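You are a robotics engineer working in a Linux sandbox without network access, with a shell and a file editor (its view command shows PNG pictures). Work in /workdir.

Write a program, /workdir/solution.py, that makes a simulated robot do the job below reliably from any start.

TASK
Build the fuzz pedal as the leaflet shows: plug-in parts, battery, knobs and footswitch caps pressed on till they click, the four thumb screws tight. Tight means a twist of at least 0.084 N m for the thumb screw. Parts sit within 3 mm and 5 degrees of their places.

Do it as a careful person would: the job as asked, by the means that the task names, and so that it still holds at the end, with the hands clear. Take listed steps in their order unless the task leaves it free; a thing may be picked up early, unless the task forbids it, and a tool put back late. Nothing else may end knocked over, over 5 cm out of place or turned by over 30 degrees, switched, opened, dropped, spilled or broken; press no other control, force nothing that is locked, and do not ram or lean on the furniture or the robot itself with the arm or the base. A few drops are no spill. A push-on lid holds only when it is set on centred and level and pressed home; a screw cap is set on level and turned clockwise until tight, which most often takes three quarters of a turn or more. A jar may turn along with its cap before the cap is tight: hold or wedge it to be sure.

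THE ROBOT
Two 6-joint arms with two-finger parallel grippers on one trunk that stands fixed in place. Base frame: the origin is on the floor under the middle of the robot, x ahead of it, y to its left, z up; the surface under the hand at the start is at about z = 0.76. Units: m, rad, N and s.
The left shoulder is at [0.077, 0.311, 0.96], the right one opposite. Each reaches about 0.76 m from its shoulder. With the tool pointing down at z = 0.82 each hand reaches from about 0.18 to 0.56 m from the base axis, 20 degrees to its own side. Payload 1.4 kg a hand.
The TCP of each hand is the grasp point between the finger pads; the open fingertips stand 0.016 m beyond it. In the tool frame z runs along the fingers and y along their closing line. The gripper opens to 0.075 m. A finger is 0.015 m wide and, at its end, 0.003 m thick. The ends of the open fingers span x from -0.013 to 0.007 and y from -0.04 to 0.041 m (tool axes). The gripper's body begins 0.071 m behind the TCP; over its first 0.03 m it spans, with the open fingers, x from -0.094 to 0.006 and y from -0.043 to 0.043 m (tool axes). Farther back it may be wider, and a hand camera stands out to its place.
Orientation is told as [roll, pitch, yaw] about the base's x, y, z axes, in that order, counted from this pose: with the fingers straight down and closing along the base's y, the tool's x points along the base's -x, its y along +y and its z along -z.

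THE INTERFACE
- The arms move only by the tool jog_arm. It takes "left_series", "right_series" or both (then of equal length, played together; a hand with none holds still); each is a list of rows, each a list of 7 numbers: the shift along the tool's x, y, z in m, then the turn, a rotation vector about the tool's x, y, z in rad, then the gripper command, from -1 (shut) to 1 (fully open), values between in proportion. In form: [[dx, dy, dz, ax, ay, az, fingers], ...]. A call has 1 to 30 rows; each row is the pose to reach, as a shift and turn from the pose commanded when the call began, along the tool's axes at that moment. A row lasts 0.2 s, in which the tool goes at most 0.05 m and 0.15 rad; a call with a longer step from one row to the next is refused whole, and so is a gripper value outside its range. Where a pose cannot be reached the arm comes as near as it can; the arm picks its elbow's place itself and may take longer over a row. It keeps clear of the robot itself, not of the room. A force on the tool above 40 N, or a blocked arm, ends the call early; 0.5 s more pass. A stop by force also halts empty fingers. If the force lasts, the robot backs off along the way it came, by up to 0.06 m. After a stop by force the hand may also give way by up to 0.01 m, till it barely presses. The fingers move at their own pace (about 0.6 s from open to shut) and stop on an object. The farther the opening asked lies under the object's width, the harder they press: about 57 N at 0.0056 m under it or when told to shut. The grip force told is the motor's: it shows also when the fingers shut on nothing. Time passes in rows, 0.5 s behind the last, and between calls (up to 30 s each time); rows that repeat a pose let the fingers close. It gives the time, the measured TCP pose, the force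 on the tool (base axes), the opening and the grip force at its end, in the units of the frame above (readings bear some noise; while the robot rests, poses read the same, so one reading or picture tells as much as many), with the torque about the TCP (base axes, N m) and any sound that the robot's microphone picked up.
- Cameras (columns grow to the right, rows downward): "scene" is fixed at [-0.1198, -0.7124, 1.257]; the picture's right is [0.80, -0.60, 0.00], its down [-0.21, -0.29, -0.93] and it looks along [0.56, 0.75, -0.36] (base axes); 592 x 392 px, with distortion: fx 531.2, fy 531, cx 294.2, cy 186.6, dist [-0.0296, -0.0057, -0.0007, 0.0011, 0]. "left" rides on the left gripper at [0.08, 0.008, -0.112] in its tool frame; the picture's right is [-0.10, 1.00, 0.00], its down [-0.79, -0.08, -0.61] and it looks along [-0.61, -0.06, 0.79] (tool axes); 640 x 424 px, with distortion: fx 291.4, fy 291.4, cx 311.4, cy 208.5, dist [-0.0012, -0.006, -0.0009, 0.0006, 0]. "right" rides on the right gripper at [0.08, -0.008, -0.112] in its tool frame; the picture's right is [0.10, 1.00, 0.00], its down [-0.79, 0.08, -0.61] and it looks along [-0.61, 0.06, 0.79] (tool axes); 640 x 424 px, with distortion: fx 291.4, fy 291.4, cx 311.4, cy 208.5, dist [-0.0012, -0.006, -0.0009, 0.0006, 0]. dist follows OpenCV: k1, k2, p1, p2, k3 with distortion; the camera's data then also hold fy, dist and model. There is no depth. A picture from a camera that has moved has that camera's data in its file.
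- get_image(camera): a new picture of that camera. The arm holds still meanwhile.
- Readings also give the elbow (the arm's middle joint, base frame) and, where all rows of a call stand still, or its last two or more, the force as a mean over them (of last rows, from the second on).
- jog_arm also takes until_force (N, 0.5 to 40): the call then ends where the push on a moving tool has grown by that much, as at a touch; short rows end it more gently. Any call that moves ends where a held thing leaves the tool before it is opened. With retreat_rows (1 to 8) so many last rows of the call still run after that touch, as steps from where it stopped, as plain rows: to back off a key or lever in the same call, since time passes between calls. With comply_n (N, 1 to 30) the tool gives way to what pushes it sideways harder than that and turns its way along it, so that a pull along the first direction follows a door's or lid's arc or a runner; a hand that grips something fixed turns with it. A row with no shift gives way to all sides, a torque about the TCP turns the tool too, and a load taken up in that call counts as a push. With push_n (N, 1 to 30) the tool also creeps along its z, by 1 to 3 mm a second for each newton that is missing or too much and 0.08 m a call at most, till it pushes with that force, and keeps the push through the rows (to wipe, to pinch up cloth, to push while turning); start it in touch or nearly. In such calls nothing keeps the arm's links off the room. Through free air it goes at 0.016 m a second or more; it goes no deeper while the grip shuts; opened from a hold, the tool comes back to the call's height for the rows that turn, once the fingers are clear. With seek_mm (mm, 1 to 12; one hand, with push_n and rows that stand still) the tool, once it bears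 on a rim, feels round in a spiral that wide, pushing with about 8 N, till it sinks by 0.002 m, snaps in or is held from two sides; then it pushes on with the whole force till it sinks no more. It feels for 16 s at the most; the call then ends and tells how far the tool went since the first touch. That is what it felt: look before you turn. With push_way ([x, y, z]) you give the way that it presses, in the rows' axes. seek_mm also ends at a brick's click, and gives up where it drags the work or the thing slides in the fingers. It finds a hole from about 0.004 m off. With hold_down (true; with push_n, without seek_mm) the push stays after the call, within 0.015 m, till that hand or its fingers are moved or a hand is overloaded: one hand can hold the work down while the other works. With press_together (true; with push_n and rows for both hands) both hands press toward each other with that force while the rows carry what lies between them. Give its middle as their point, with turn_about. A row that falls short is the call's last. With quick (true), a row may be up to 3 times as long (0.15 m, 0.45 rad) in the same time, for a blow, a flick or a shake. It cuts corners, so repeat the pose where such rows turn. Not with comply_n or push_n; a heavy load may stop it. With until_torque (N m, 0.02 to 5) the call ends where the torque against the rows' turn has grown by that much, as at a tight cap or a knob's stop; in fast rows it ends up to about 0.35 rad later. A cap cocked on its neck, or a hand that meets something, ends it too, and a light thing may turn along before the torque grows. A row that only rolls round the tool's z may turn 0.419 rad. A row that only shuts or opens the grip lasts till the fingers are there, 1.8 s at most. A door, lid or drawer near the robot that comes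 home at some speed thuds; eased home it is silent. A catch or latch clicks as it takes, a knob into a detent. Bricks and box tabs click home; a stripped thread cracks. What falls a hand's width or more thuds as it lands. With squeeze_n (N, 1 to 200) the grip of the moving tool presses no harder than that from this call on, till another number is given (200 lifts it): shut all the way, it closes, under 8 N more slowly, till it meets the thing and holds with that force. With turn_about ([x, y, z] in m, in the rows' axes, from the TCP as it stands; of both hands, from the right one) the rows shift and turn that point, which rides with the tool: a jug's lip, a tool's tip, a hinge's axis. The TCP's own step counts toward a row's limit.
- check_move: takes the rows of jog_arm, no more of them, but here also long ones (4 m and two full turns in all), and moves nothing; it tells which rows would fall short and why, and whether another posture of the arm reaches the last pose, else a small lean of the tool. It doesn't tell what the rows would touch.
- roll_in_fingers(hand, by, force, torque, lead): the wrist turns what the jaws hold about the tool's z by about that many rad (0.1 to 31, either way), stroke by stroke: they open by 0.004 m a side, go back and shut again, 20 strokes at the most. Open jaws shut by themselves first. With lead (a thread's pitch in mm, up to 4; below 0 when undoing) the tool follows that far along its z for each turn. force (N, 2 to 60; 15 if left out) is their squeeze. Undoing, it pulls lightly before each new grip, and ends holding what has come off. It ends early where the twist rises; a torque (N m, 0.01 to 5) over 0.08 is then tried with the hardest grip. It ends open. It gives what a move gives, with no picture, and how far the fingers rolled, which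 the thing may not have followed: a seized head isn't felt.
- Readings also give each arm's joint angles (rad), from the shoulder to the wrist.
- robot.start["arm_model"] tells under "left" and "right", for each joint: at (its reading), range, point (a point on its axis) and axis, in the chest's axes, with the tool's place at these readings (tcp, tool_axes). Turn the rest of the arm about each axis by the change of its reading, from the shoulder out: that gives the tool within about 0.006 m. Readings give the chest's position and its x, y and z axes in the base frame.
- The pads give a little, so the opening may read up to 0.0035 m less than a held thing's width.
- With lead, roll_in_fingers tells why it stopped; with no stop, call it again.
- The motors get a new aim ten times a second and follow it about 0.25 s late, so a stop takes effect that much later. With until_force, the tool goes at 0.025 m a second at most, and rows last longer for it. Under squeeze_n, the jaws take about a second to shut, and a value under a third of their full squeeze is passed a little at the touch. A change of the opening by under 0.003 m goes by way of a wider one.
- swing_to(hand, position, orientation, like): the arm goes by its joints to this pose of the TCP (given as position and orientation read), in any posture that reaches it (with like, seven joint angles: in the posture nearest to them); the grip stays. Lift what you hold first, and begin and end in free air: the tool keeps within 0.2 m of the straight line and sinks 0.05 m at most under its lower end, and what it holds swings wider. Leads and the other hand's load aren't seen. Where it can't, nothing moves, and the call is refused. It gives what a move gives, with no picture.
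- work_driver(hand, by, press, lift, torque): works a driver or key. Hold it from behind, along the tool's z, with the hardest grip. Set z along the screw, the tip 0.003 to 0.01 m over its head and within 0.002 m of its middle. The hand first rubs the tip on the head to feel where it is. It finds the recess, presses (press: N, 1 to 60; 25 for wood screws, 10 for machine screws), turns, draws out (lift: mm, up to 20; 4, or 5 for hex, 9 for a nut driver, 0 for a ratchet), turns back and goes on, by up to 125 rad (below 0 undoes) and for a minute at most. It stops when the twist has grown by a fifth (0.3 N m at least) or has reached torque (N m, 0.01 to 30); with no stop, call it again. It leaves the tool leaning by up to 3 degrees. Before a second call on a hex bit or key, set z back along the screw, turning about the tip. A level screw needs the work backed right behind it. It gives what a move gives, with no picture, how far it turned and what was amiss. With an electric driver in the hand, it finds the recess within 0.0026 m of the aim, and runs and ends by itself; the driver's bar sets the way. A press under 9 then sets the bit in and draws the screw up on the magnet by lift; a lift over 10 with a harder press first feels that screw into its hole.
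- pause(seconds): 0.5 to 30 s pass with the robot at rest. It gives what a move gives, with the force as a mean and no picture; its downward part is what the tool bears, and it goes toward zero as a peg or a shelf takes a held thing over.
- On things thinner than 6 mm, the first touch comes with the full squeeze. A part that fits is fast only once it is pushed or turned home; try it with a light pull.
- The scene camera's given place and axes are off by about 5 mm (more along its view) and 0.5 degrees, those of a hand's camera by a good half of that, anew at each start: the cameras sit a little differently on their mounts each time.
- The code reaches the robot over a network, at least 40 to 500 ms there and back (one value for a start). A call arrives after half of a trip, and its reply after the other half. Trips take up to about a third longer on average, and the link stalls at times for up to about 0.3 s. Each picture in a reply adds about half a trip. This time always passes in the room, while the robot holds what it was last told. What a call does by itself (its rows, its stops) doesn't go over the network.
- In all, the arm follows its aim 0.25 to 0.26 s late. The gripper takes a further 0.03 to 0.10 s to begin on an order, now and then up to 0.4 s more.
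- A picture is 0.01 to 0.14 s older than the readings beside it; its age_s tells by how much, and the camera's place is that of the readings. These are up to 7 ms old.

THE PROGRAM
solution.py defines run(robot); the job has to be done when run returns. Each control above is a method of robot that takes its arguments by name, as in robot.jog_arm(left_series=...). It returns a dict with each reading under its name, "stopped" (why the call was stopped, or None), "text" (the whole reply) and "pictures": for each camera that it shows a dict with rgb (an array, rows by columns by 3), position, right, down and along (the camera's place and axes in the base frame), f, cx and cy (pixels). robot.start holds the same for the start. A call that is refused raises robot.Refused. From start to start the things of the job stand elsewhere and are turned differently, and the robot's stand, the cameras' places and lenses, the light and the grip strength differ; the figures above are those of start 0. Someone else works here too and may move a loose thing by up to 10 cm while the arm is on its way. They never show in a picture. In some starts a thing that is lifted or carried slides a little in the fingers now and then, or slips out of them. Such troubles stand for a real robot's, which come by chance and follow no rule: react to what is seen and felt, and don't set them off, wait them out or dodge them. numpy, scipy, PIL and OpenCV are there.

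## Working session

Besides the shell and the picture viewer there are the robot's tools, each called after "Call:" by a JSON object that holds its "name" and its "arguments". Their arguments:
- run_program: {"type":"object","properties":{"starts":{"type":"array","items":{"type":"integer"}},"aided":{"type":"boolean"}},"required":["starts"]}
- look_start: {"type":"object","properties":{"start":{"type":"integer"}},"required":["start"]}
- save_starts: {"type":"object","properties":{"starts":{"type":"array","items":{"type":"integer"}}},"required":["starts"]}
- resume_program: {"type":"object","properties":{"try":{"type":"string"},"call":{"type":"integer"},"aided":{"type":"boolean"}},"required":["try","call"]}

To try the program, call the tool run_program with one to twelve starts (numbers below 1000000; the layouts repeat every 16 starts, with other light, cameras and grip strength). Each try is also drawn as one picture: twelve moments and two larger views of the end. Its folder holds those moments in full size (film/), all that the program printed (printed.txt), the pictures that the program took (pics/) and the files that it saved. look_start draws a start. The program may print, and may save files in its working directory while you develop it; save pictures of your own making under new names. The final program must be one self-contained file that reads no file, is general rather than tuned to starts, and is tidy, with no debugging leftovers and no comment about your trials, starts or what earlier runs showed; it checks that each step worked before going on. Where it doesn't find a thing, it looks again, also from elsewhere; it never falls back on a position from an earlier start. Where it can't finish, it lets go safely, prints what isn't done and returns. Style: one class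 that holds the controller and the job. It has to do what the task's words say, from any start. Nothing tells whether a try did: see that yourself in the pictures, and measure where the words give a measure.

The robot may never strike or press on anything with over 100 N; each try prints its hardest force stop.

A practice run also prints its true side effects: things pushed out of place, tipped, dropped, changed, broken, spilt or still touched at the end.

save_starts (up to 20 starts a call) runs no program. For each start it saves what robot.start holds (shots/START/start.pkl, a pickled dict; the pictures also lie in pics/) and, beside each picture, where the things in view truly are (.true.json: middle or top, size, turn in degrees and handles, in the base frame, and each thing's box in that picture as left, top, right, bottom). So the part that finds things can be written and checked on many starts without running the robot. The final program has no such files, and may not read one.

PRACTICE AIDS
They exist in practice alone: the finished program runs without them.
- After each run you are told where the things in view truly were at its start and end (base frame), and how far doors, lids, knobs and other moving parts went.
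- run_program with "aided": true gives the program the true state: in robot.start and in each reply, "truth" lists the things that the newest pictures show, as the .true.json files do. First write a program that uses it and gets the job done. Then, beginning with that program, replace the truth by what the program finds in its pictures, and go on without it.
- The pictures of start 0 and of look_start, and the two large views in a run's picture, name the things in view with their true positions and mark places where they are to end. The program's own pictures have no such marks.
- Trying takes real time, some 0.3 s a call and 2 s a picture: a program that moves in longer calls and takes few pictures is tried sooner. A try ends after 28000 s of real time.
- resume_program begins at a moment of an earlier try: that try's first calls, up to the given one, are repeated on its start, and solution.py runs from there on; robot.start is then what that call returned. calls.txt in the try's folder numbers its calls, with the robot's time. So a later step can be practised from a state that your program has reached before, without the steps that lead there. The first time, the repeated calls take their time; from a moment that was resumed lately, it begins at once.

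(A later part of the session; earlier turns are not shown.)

View /workdir/v/a.png

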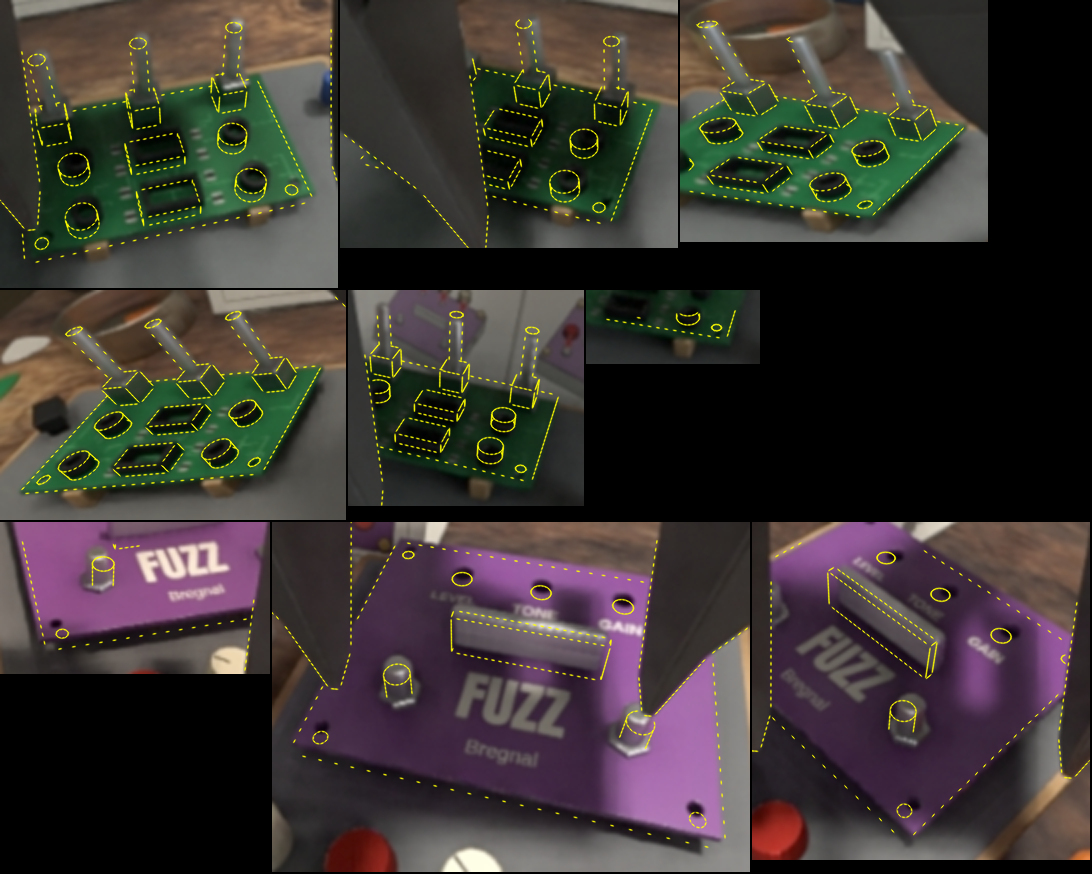

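```bash
cd /workdir; python3 - <<'E'
import sys; sys.path.insert(0,'dev')
from ed import *
sub('/workdir/dev/m1.py','prog.JOINT_SLACK=0.005','prog.JOINT_SLACK=np.full(6,0.004); import glob','for S in range(8):','for S in map(int,sys.argv[2:]):',"f'/workdir/runs/008_start{S}'","glob.glob(f'/workdir/runs/00[89]_start{S}')[0]","'/workdir/v/m1.pkl'","f'/workdir/v/m1{sys.argv[1]}.pkl'",
"joints=h.joints.copy(),ways=h.ways.copy(),","joints=joints_for(h.arm,h.read),ways=np.sign(joints_for(h.arm,h.command)-joints_for(h.arm,h.read)),play=h.joints-joints_for(h.arm,h.read),age=r.calls[r.n][2]['pictures'][h.side]['age_s'],creep=joints_for(h.arm,h.read)-joints_for(h.arm,b.read_pose(r.last,h.side)),",
"        rec.append(","        if v is b.views[-1]: rec.append(")
sub('/workdir/dev/m2.py',"D=pickle.load(open('/workdir/v/m1.pkl','rb'))","D={**pickle.load(open('/workdir/v/m1a.pkl','rb')),**pickle.load(open('/workdir/v/m1b.pkl','rb'))}","ns=ns))","ns=ns,rec={x['n']:x for x in rec},arm=arm,e=e))")
E
(python3 dev/m1.py a 0 1 2 3 4 5 6 7 & python3 dev/m1.py b 8 9 10 11 12 13 14 15; wait)
cat > dev/m4.py <<'E'
from m2 import *
sd={**base,'slack':np.array([3,2,3,4,3,2])*1e-3,'camn':np.repeat([0.0001,0.0003],3),'scale':0.004}
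rows=[]
for u in units:
    C=np.eye(len(u.y))*1.2**2
    for k,s in sd.items(): M=u.F[k]*np.resize(s,u.F[k].shape[1]); C=C+M@M.T
    a=np.linalg.solve(C,u.y); sl=(np.resize(sd['slack'],u.F['slack'].shape[1])**2*(u.F['slack'].T@a)).reshape(-1,6)
    for n,s in zip(u.ns,sl):
        x=u.rec[n]; q=x['joints']+u.e[:6]; J=arm_jacobian(u.arm,q,tool_pose(u.arm,q)[:3,3]+[0,0,-0.05]); d=about_z(-q[0])@(J@s)[:3]
        rows.append(np.r_[u.S,n,s*1000,d*1000,q,x['ways'],x['play']*1000,x['creep']*1000,gravity_loads(u.arm,q),np.degrees(np.pi-q[1:4].sum())])
R=np.array(rows); np.save('/workdir/v/m4.npy',R)
import matplotlib; matplotlib.use('Agg'); import matplotlib.pyplot as P
f,A=P.subplots(2,4,figsize=(16,8)); A=A.ravel()
A[0].scatter(R[:,23]+np.random.randn(len(R))*.05,R[:,9],c=R[:,17],cmap='coolwarm',s=9);A[0].set_title('tang vs play1')
for k,(i,t,c) in enumerate(((41,'lean',20),(41,'lean',19),(41,'lean',18),(13,'elbow',19),(16,'q6',22))): A[k+1].scatter(R[:,i],R[:,8],c=R[:,c],cmap='coolwarm',s=9);A[k+1].set_title(f'radial vs {t} col way{c-16}')
A[6].scatter(R[:,41],R[:,10],c=R[:,18],cmap='coolwarm',s=9);A[6].set_title('z vs lean');A[7].scatter(np.abs(R[:,29:35]).max(1),R[:,8],s=9);A[7].set_title('creep')
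P.tight_layout();P.savefig('/workdir/v/a.png',dpi=80)
E
python3 dev/m4.py
```

```text
SURVEY left True False True
SURVEY right True True FalseTraceback (most recent call last):
  File "/workdir/dev/m4.py", line 12, in <module>
    import matplotlib; matplotlib.use('Agg'); import matplotlib.pyplot as P
    ^^^^^^^^^^^^^^^^^
ModuleNotFoundError: No module named 'matplotlib'
```

View /workdir/v/a.png

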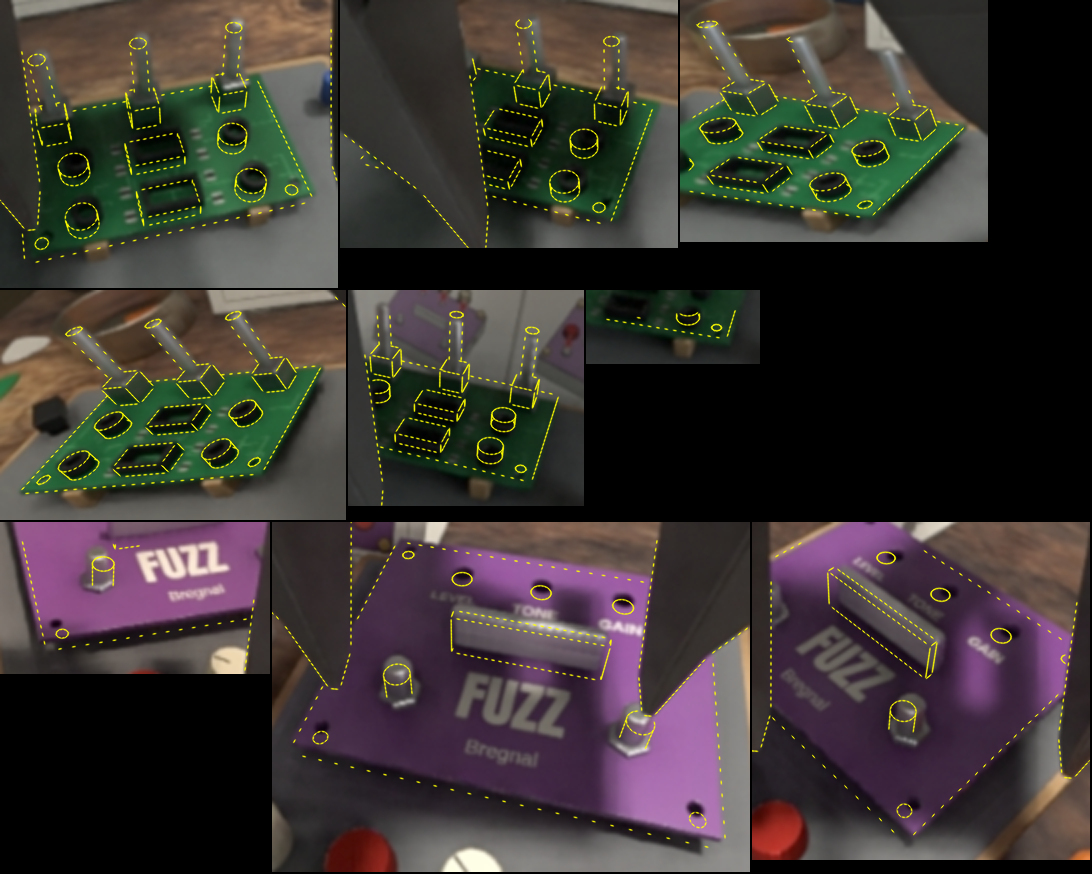

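```bash
cd /workdir; cat >> dev/vis.py <<'E'
def scatter(x,y,c=None,title='',size=(380,300)):
    im=np.full((size[1],size[0],3),255,np.uint8); x=np.array(x,float);y=np.array(y,float); c=np.zeros(len(x)) if c is None else np.array(c,float)
    X=(x-x.min())/(np.ptp(x)+1e-9)*(size[0]-20)+10; Y=size[1]-12-(y-y.min())/(np.ptp(y)+1e-9)*(size[1]-36); cc=(c-c.min())/(np.ptp(c)+1e-9)
    if y.min()<0<y.max(): y0=int(size[1]-12+y.min()/np.ptp(y)*(size[1]-36)); cv2.line(im,(0,y0),(size[0],y0),(200,200,200))
    for a,b_,k in zip(X,Y,cc): cv2.circle(im,(int(a),int(b_)),2,(255*(1-k),0,255*k),-1)
    cv2.putText(im,f'{title} x {x.min():.3g}..{x.max():.3g} y {y.min():.3g}..{y.max():.3g}',(2,12),0,0.42,(0,0,0),1,cv2.LINE_AA); return im
E
python3 - <<'E'
import sys; sys.path.insert(0,'/workdir/dev')
from vis import *
R=np.load('/workdir/v/m4.npy')
I=[scatter(R[:,23]+np.random.randn(len(R))*.1,R[:,9],R[:,17],'tang/play1')]
for i,t,c in((41,'lean',20),(41,'lean',19),(41,'lean',18),(13,'elbow',19),(16,'q6',22)): I.append(scatter(R[:,i],R[:,8],R[:,c],f'rad/{t} way{c-16}'))
I+=[scatter(R[:,41],R[:,10],R[:,18],'z/lean'),scatter(np.abs(R[:,29:35]).max(1),R[:,8],None,'creep')]
tile(I,4)
for r in R[np.argsort(-np.abs(R[:,8]))[:8]]: print(r[:2],r[2:8],r[8:11],r[17:23],r[41].round())
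E
```

```text
[ 6. 27.] [-3.5   0.87  1.86  3.73 -1.98  0.55] [-1.69 -1.05 -0.58] [ 1.  1. -1. -1. -1.  1.] 1.0
[ 6. 37.] [-2.91  1.42  2.1   2.76 -1.76  0.41] [-1.68 -0.76 -0.87] [ 1. -1.  1. -1.  1.  1.] 1.0
[ 6. 35.] [-1.89  1.18  1.86  2.48  1.19  0.1 ] [-1.56 -1.03 -0.76] [ 1. -1. -1.  1.  1.  1.] 1.0
[1. 6.] [-2.31 -1.77 -2.61 -1.38  1.06  0.04] [ 1.54 -1.2   1.21] [ 1. -1.  1. -1. -1.  1.] 1.0
[15.  6.] [-2.8  -1.3  -2.3  -1.76  1.62  0.24] [ 1.51 -1.5   0.91] [ 1. -1.  1. -1.  1.  1.] 1.0
[ 1. 37.] [-2.57  0.88  2.2   2.13  0.23  0.41] [-1.47 -1.05 -0.7 ] [ 1. -1.  1. -1.  1.  1.] 0.0
[15. 33.] [ 2.59 -1.29 -1.85 -2.39 -0.76  0.17] [1.43 1.42 0.97] [ 1.  1.  1. -1. -1. -1.] 5.0
[6. 6.] [-2.4  -1.58 -2.51 -1.05  1.05  0.25] [ 1.42 -1.18  1.09] [-1. -1.  1. -1. -1. -1.] 1.0
```

View /workdir/v/a.png

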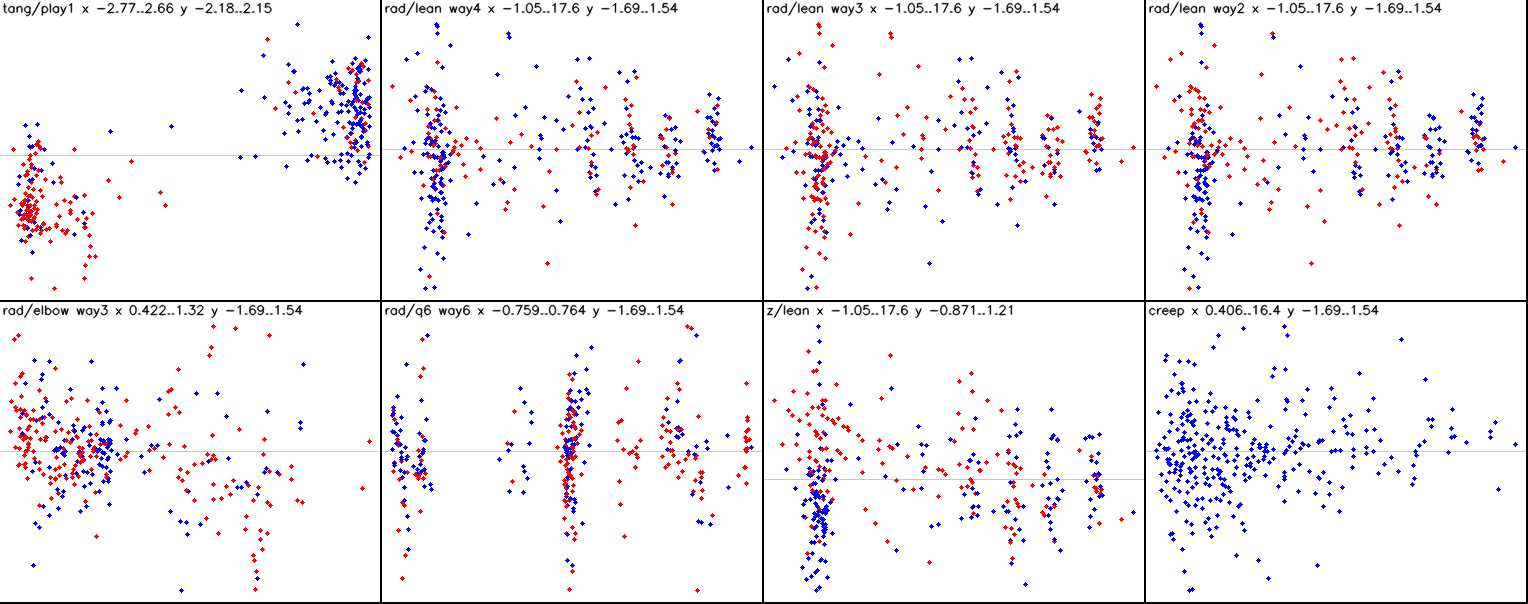

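```bash
cd /workdir; cat > dev/m5.py <<'E'
from m2 import *
import m2
for u in units: pass
# per-measurement noise about the thing's centre
for S,d in D.items():
  for u in [u for u in units if u.S==S]:
    rec=[x for x in d['rec'] if x['side']==u.side and x['thing'] in LANDMARKS and (x['thing']!='enclosure' or u.side=='left')]
    bl=[];pl=[]
    for x in rec:
        w,V=np.linalg.eigh((x['info']+x['info'].T)/2); k=w>10; L=(V[:,k]*np.sqrt(w[k])).T
        z=unit(x['rel'][:3,3]); a=unit(np.cross([0,1,0],z)); bl.append(L@carried(axes=np.array([a,np.cross(z,a),z]).T))
    u.F['meas']=block_diag(*bl)
    n=np.concatenate([[x['n']]*len(b_) for x,b_ in zip(rec,bl)])
    u.F['play']=u.F['off']*np.array([u.rec[k]['play']/JOINT_PLAY for k in n])
sh=('play','scale')
sd={**base,'slack':JOINT_SLACK.copy(),'play':np.full(6,0.0005),'meas':np.repeat([0.0002,0.002],3),'link':np.full(3,0.0005),'gain':np.full(6,0.002),'sag':JOINT_SAG_DOUBT.copy()}
cur=nll(sd,sh,1)
for it in range(4):
  for k in('meas','slack','play','link','gain','sag'):
    for j in range(len(sd[k])):
        for f in(0.6,1.6):
            t={**sd,k:sd[k].copy()}; t[k][j]*=f; v=nll(t,sh,1)
            if v<cur-0.3: cur,sd=v,t; break
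print(cur)
for k,v in sd.items(): print(k,np.array(v)*1000)
print([round(nll(sd,sh,n)) for n in(0.6,0.8,1,1.2,1.5)])
t,x,s=nll(sd,sh+('sag',),1,True); print(x*1000,s*1000)
C=read_calls('/workdir/runs/009_start9'); st=C[0][2]; E=[]
for side in('left','right'):
  arm=make_arm(st,side); print(arm.links,arm.wrist,arm.base,arm.offset)
  for n,k,r in C:
    if n=='jog_arm' and side+'_series' in k:
        q=joints_for(arm,PedalBuilder.read_pose(r,side)); E.append(np.r_[q,np.array(r[side+'_joint angles'])[[0,1,3,4,5,6]]])
  E=np.array(E); sg=np.sign([np.corrcoef(E[:,j],E[:,j+6])[0,1] for j in range(6)]); dd=E[:,:6]-sg*E[:,6:]; print(sg,wrap(dd.mean(0),np.pi/2)*1000,dd.std(0)*1000); E=[]
E
python3 dev/m5.py
```

```text
3566.3005152839537
off 40.0
sag [0.01 0.22 1.08 3.   4.   0.01]
mount [4. 4. 4. 6. 6. 6.]
things 50.0
slack [0.66 0.7  0.7  0.8  0.66 0.29]
play [0.11 0.3  0.18 0.3  0.18 0.3 ]
meas [0.04 0.2  0.12 3.2  0.43 0.26]
link [1.28 0.8  0.5 ]
gain [1.2  3.07 8.19 2.   2.   0.43]
[3701, 3565, 3566, 3621, 3741]
[  2.87   0.82   0.59  -0.04   0.69   0.84  -4.16  -3.93  -3.19   0.    -0.04   0.04  -3.87 -10.88 -92.03] [    0.09     0.18     0.24     0.25     0.18     0.28     1.79     1.52     2.36 31622.78     0.28     1.45     2.64    24.69   108.6 ]
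[0.26 0.25 0.07] [-0.04  0.   -0.17] [0.06 0.3  0.96] 0.01998324298005706
[-1.  1.  1.  1. -1. -1.] [   0.04   -0.66 -239.76  240.27    0.08    0.13] [0.76 0.9  1.51 0.81 0.87 0.85]
[0.26 0.25 0.07] [-0.04  0.   -0.17] [ 0.06 -0.3   0.96] 0.019982242116439286
[1. 1. 1. 1. 1. 1.] [   0.38   -1.16 -238.44  239.59    0.16    0.31] [0.48 1.   2.   1.52 0.54 1.01]
```

```bash
cd /workdir; python3 - <<'E'
import sys; sys.path.insert(0,'dev')
from ed import *
sub('c_const','[1.1, 0.7, 0.7, 0.8, 1.1, 0.8]','[0.9, 0.8, 0.9, 1.0, 0.9, 0.6]','[2.5, 1.1, 0.5, 0.3, 0.4, 0.6]','[2.85, 0.8, 0.6, 0.1, 0.6, 0.85]')
sub('c_kit','0.58 if "tray"','0.5 if "tray"')
sub('d_belief','''        self.covariance = (self.covariance + self.covariance.T) / 2
''','''        self.covariance = (self.covariance + self.covariance.T) / 2
        for hand in self.hands:
            offsets = hand.slot.start + np.arange(6)
            self.covariance[offsets, offsets] += np.square(0.05 * (self.estimate - before)[offsets]).sum()
''','[0.15 * pixel, 0.25 * pixel / thing.shape.reach]','[0.15 * pixel, 0.4 * pixel / thing.shape.reach]','+ 0.004 ** 2','+ 0.005 ** 2')
cut('d_belief','        fit = match([(view, self.blockers','    def take_in','''        sights = [(view, self.blockers(view, thing, thing.pose[:3, 3]))]
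        fit = match(sights, thing.shape, thing.pose, 1.5 * covariance)
        if fit.count < (40 if thing.name in LANDMARKS else 14):
            return False
        if fit.support < least_support(thing) + 0.13:
            wider = match(sights, thing.shape, thing.pose, 4 * covariance + doubt(2, 1.5, 0.5, 1))
            fit = wider if wider.merit > fit.merit + 0.07 * fit.count else fit
        step = step_between(thing.pose, fit.pose)
        fit.surprise = np.sqrt(step @ np.linalg.solve(covariance, step))
        view.fits[id(thing)] = fit
        if fit.support < least_support(thing) + 0.1 * (fit.surprise > 4.5):
            return False
        if fit.surprise > 4.5:
            step = carried(axes=thing.parent.pose[:3, :3]).T @ step
            self.loosen(thing, np.outer(step, step) / 8)
        self.take_in(view, thing, fit)
        return True

''')
sub('/workdir/dev/runner.py',"    else: ok3=b.measure(b.views[-1],T['enclosure'])\n","    else: ok3=b.measure(b.views[-1],T['enclosure']) or print('no lock')\n")
E
(python3 dev/c1.py 0 1 2 3 4 5 6 7 > v/c1a.txt 2>&1 &  python3 dev/c1.py 8 9 10 11 12 13 14 15 > v/c1b.txt 2>&1; wait); cat v/c1a.txt v/c1b.txt | python3 -c "
import sys,re
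for l in sys.stdin:
    print(re.sub(r' (5\d|6\d|7\d|8\d)/[0-3]\.\d','',l.strip()))
"
```

```text
0 | board 48/1.6 49/1.5 | panel | enclosure 66/4.4
1 | board 49/2.1 | panel 68/4.3 | enclosure 64/4.9
2 | board 47/2.6 49/2.2 44/1.9 | panel | enclosure
3 | board | panel 63/4.6 | enclosure
4 | board 62/4.1 69/4.8 | panel | enclosure 59/6.9 52/4.5
5 | board | panel 66/4.7 69/4.7 | enclosure
6 | board | panel | enclosure
no lock
SURVEY right True True None
7 | board 48/2.5 | panel | enclosure
8 | board 45/1.3 | panel 68/4.0 | enclosure
9 | board | panel | enclosure 63/4.1
10 | board 49/1.9 45/3.2 | panel 59/4.0 | enclosure 59/4.5
11 | board 44/3.3 48/2.1 | panel | enclosure
12 | board | panel 59/4.1 | enclosure 62/4.1
13 | board 60/4.4 | panel | enclosure 61/4.0
14 | board 49/1.3 47/2.3 47/3.7 | panel 71/4.4 | enclosure 55/4.1
15 | board | panel 64/5.0 | enclosure 64/4.3
```

```bash
cd /workdir; cat > dev/t9.py <<'E'
from runner import *
from truth import truth
KIT={'left':['battery','relay','capacitor','capacitor','chip','transistor','transistor'],'right':['cap','cap','knob','knob','knob','screw','screw','screw','screw']}
def aligned(b,S,side):
    T=truth(S); n='board' if side=='left' else 'panel'; t=[t for t in T if t['name']==n][0]; P=b.T[n].pose
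    ref=frame((*t['centre'][:2],0.786),about_z((t['yaw']+90)*DEG)); mine=frame((*P[:2,3],b.T['parts tray' if side=='left' else 'panel tray'].pose[2,3] if b.T['parts tray' if side=='left' else 'panel tray'].pose is not None else P[2,3]-0.012),about_z(yaw_of(P)))
    A=mine@inverse(ref)
    return [dict(t,centre=apply(A,t['centre']),yaw=t['yaw']+90+yaw_of(A)/DEG) for t in T]
def centre(t,pose=None):
    p=apply(t.pose if pose is None else pose,t.shape.skin); return (p.min(0)+p.max(0))/2
def test(S,side,names=None,verbose=False):
    b=pickle.load(open(f'/workdir/cache/{S}{side}.pkl','rb')); b.shapes=make_shapes(); T=aligned(b,S,side); tray=b.T['parts tray' if side=='left' else 'panel tray']; out=[]; ims=[]
    for n in KIT[side]:
        t=b.add(n); t0=time.time()
        if names and n not in names:
            continue
        c=b.candidates(t,b.views,tray.pose[:2,3],(0.115,0.105))
        if not c: out.append(f'{n} NONE'); continue
        f=c[0]; b.put(t,b.table,f.pose,f.doubt)
        u=min([u for u in T if u['name']==n],key=lambda u:np.linalg.norm(u['centre']-centre(t)),default=None)
        e=(centre(t)-u['centre'])*1000 if u else np.full(3,99)
        rival=next((g for g in c if np.linalg.norm(centre(t,g.pose)-centre(t))>0.012 and not any(x['name']==n and np.linalg.norm(x['centre']-centre(t,g.pose))<0.008 for x in T)),None)
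        dt=tilt_of(f.pose)/DEG-(u['tilt'] if u else 0)
        dy=wrap(yaw_of(f.pose)/DEG-u['yaw'],360 if n=='battery' else 180) if u and n in('battery','relay','chip') and u['tilt']<30 else 0
        bad=np.linalg.norm(e)>2.5 or abs(dt)>10 or abs(dy)>6
        s=f"{n[:4]} m{f.merit:.0f} s{f.support*100:.0f} t{f.tinted*100:.0f} r{rival.merit if rival else 0:.0f}"+(f" BAD {e.round(0)} tilt {tilt_of(f.pose)/DEG:.0f}/{u['tilt'] if u else 0} dy {dy:.0f}" if bad else '')+(f' {time.time()-t0:.1f}s' if verbose else '')
        out.append(s)
        if bad or verbose:
            v=sorted(b.views,key=lambda v:-len(seen_marks(v,t.shape,t.pose,b.blockers(v,t,t.pose[:3,3])).index)/np.linalg.norm(v.pose[:3,3]-t.pose[:3,3]))
            for vv in v[:2]:
                im=overlay(b,vv,[t],scale=4,box='auto',pad=10,gam=0.6); cv2.putText(im,f'{S}{n[:4]}',(2,12),0,0.5,(255,255,255)); ims.append(im)
    print(S,' | '.join(out),flush=True); return ims
if __name__=='__main__':
    side=sys.argv[1]; args=sys.argv[2:]; names=[a for a in args if a.isalpha() and a!='v']
    from multiprocessing import Pool
    Ss=[int(a) for a in args if a.isdigit()] or range(16)
    with Pool(2) as p: ims=sum(p.starmap(test,[(S,side,names,'v' in args) for S in Ss],1),[])
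    if ims: tile(ims[:48],8)
E
time python3 dev/t9.py left 0 3 v
```

```text
3 batt m107 s63 t46 r28 3.6s | rela m52 s57 t42 r-0 BAD [ 3. -1.  2.] tilt 87/0 dy 10 3.0s | capa m46 s36 t70 r6 1.2s | capa m42 s59 t48 r0 0.3s | chip m28 s51 t47 r16 4.6s | tran m28 s10 t88 r24 BAD [113.  -8.  11.] tilt 0/0 dy 0 2.4s | tran m35 s46 t52 r24 2.2s
0 batt m62 s56 t32 r-21 3.5s | rela m65 s60 t47 r-12 1.9s | capa m64 s62 t70 r-10 BAD [-0. -0.  1.] tilt 12/0 dy 0 1.6s | capa m53 s56 t58 r-10 0.6s | chip m30 s40 t37 r15 BAD [ 1. -0.  3.] tilt 168/69 dy 0 4.5s | tran m46 s68 t66 r36 BAD [-13.  79.  -9.] tilt 86/0 dy 0 2.7s | tran m36 s18 t88 r34 BAD [ 128. -134.  -28.] tilt 83/0 dy 0 2.5s
real	0m18.474s
user	0m34.313s
sys	0m0.946s
```

View /workdir/v/a.png

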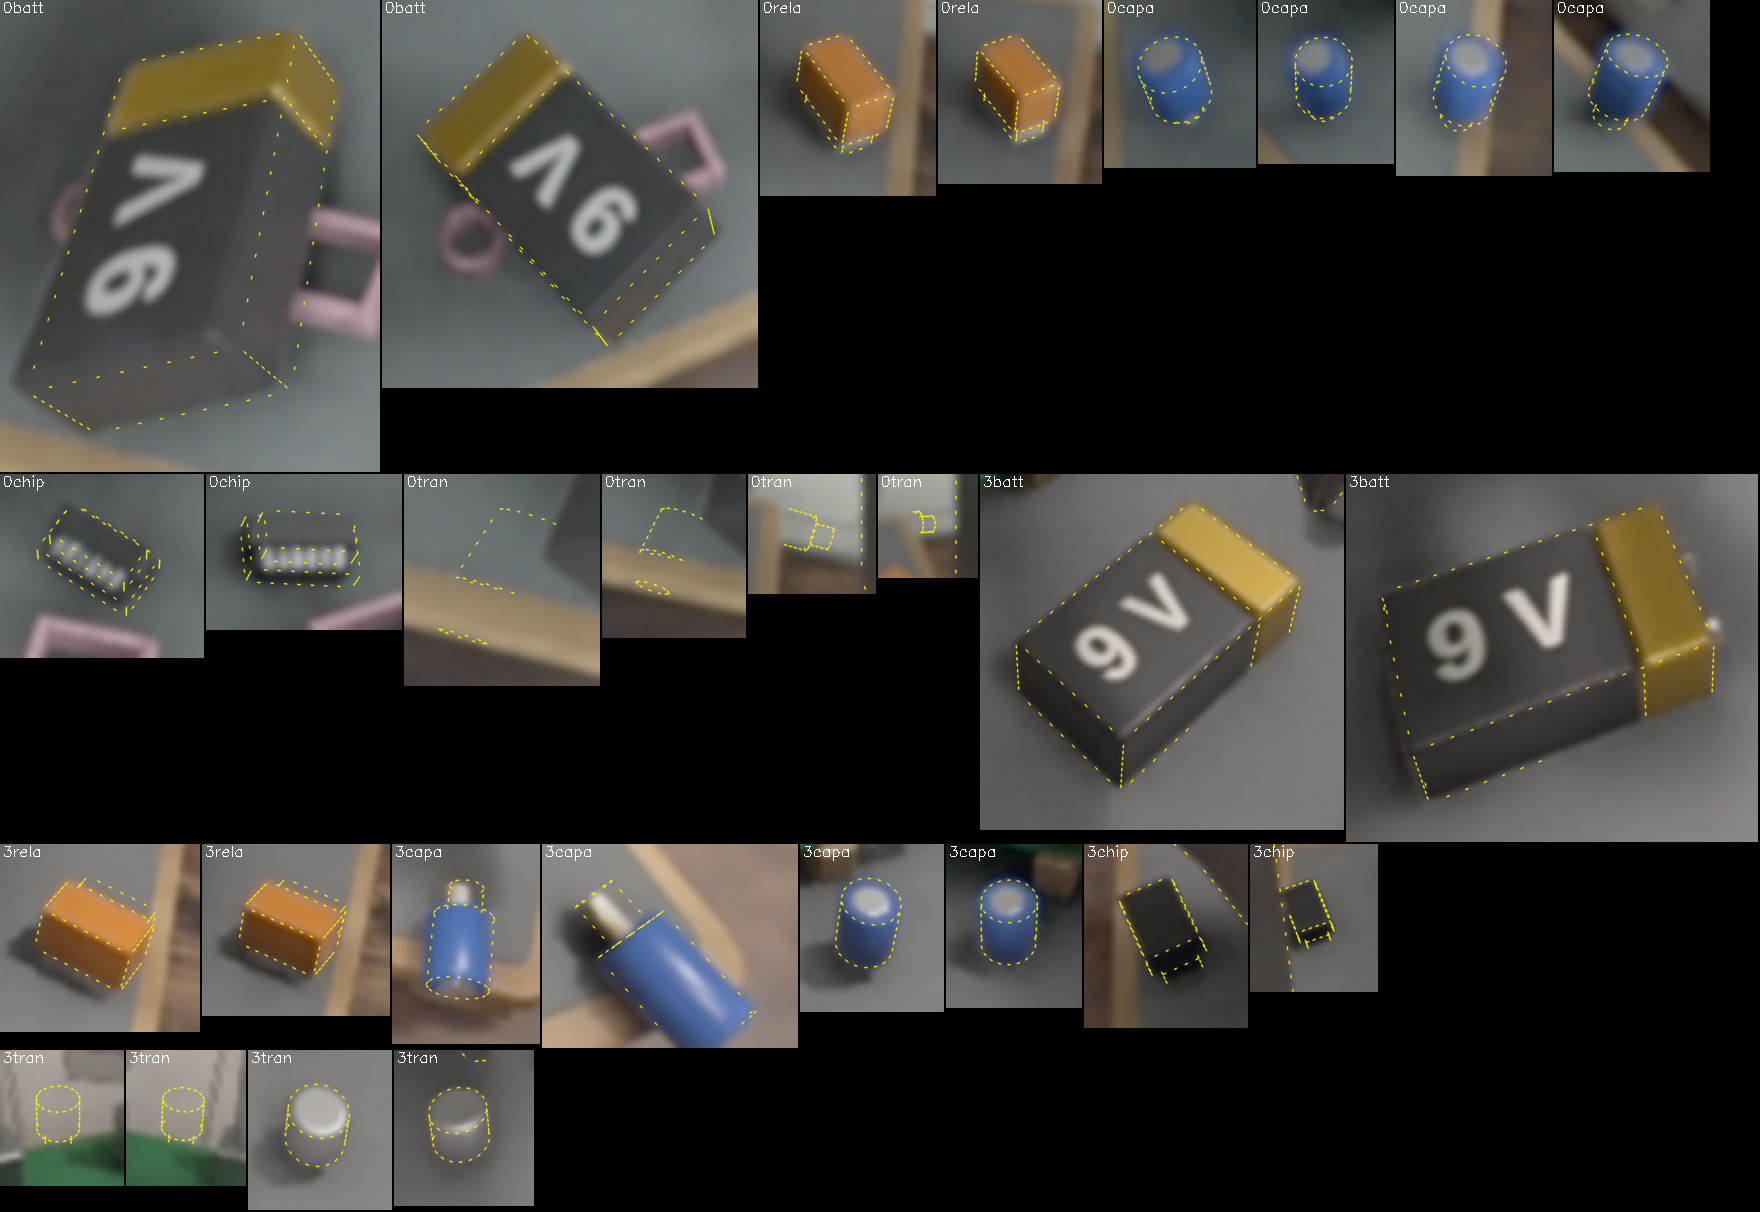

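```bash
cd /workdir; cat > dev/t10.py <<'E'
from t9 import *
ims=[]
for S,n,side in [(int(a.split(':')[0]),a.split(':')[1],'left' if a.split(':')[1] in KIT['left'] else 'right') for a in sys.argv[1:]]:
    b=pickle.load(open(f'/workdir/cache/{S}{side}.pkl','rb')); u=max([u for u in aligned(b,S,side) if u['name']==n],key=lambda u:u['tilt']); p=u['centre']; print(S,n,u['tilt'],u['size'],u['foot_top_z'])
    vs=[v for v in b.views if inside(v,project(v,p),20) and not silhouette(v,v.gripper,v.pose@v.tool,5)[tuple(project(v,p).astype(int)[::-1])]]
    vs=sorted(vs,key=lambda v:np.linalg.norm(v.pose[:3,3]-p))[:5]
    for v in (vs*5)[:5]:
        im=cv2.getRectSubPix(v.rgb,(50,50),tuple(project(v,p)))[::-1,::-1,::-1]; im=255*(im/max(im.max(),90))**0.7
        ims.append(cv2.resize(im.astype(np.uint8),None,fx=3,fy=3,interpolation=cv2.INTER_CUBIC))
tile(ims,10)
E
python3 dev/t10.py 6:chip 8:chip 10:chip 5:chip 7:chip 10:relay 6:relay 15:capacitor 14:capacitor 9:transistor 10:transistor 15:transistor 13:screw 3:screw 13:knob 9:cap
```

```text
6 chip 69 [0.02, 0.011, 0.011] [0.784, 0.798]
8 chip 69 [0.02, 0.011, 0.011] [0.784, 0.798]
10 chip 69 [0.02, 0.011, 0.011] [0.784, 0.798]
5 chip 0 [0.02, 0.011, 0.011] [0.792, 0.803]
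7 chip 0 [0.02, 0.011, 0.011] [0.786, 0.797]
10 relay 90 [0.02, 0.011, 0.017] [0.786, 0.806]
6 relay 8 [0.02, 0.011, 0.017] [0.786, 0.804]
15 capacitor 90 [0.011, 0.011, 0.018] [0.785, 0.798]
14 capacitor 67 [0.011, 0.011, 0.018] [0.786, 0.805]
9 transistor 90 [0.01, 0.01, 0.014] [0.785, 0.797]
10 transistor 90 [0.01, 0.01, 0.014] [0.786, 0.8]
15 transistor 14 [0.01, 0.01, 0.014] [0.785, 0.802]
13 screw 0 [0.013, 0.013, 0.018] [0.787, 0.805]
3 screw 0 [0.013, 0.013, 0.018] [0.787, 0.805]
13 knob 0 [0.02, 0.02, 0.017] [0.786, 0.803]Traceback (most recent call last):
  File "/workdir/dev/t10.py", line 4, in <module>
    b=pickle.load(open(f'/workdir/cache/{S}{side}.pkl','rb')); u=max([u for u in aligned(b,S,side) if u['name']==n],key=lambda u:u['tilt']); p=u['centre']; print(S,n,u['tilt'],u['size'],u['foot_top_z'])
                                                                 ~~~^^^^^^^^^^^^^^^^^^^^^^^^^^^^^^^^^^^^^^^^^^^^^^^^^^^^^^^^^^^^^^^^^^^^^^^
ValueError: max() iterable argument is empty
```

View /workdir/v/a.png

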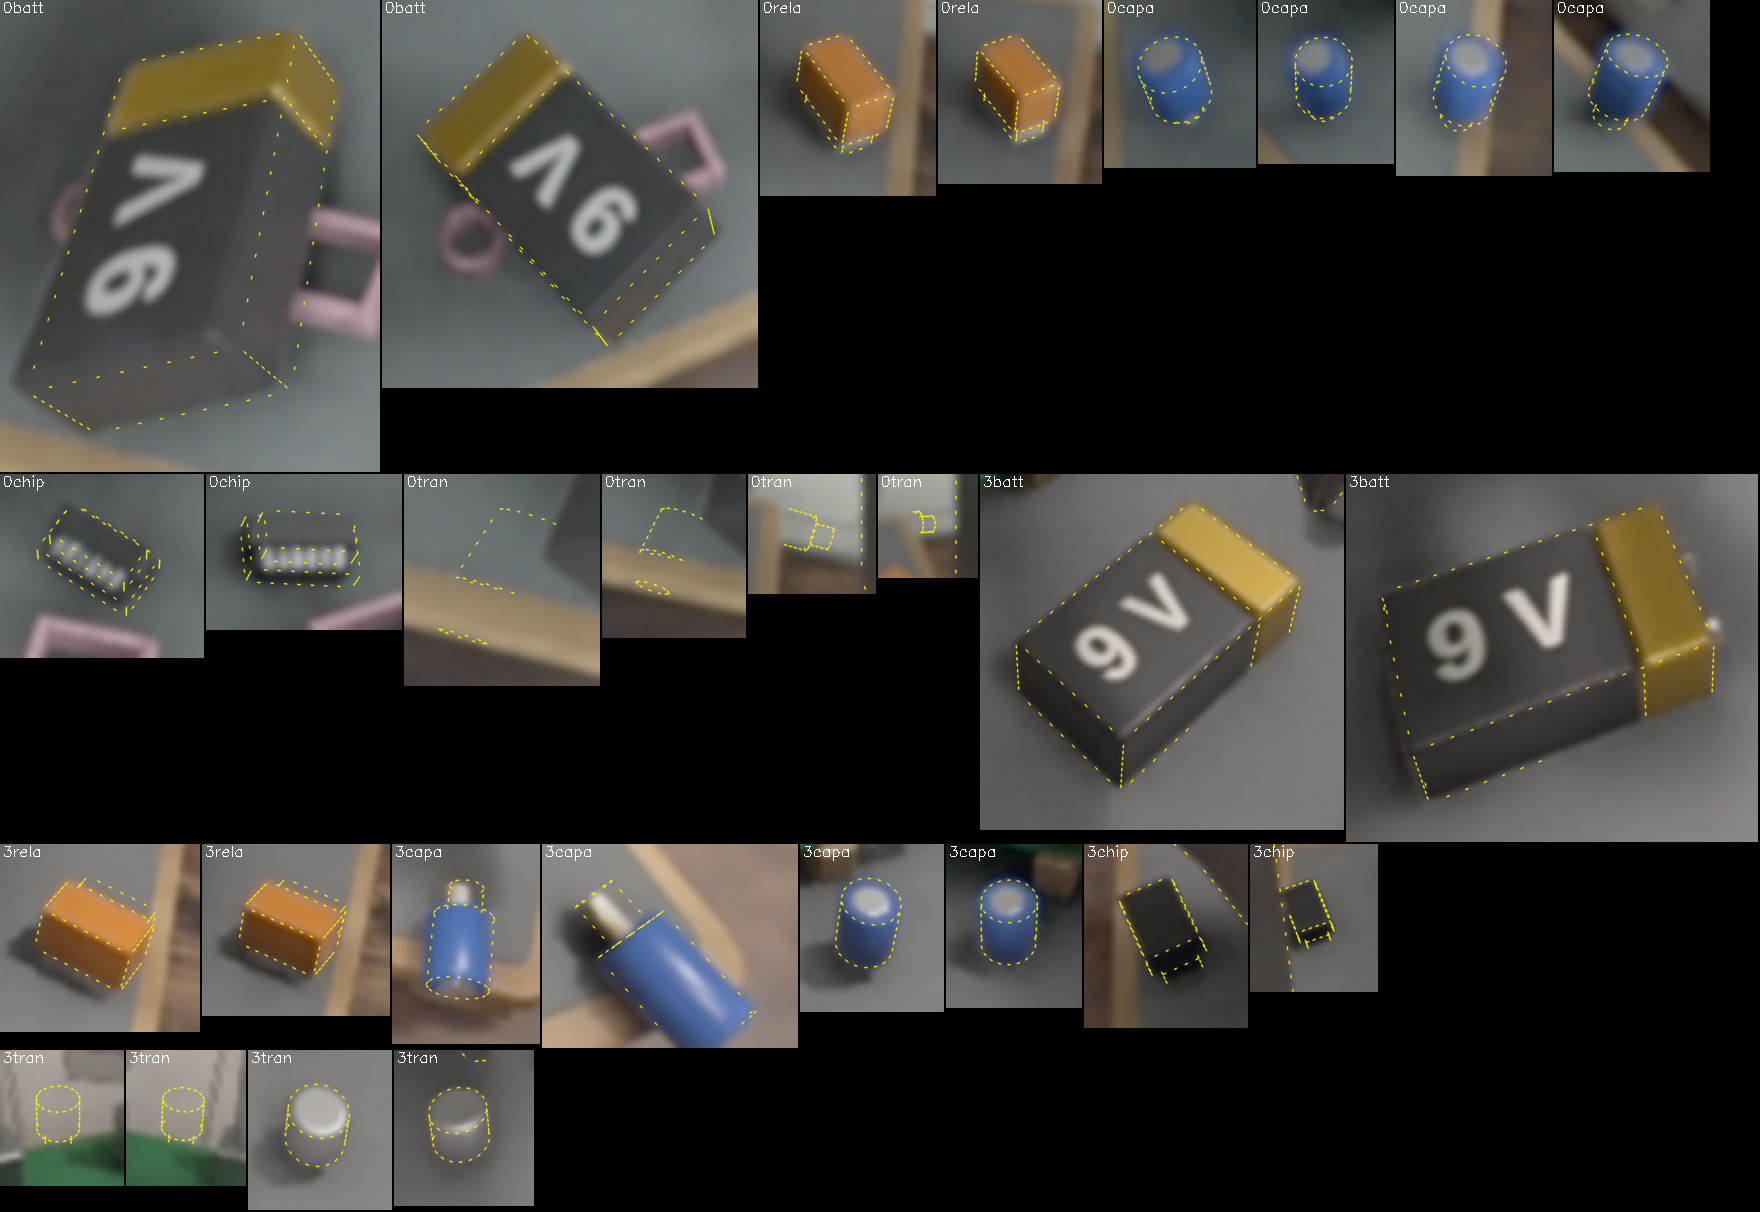

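```bash
cd /workdir; python3 dev/t10.py 6:chip 8:chip 10:chip 5:chip 7:chip 10:relay 6:relay 15:capacitor 14:capacitor 9:transistor 10:transistor 15:transistor 13:screw 3:screw 13:knob 8:cap >/dev/null && cp v/a.png v/b.png
```

```text
(no output)
```

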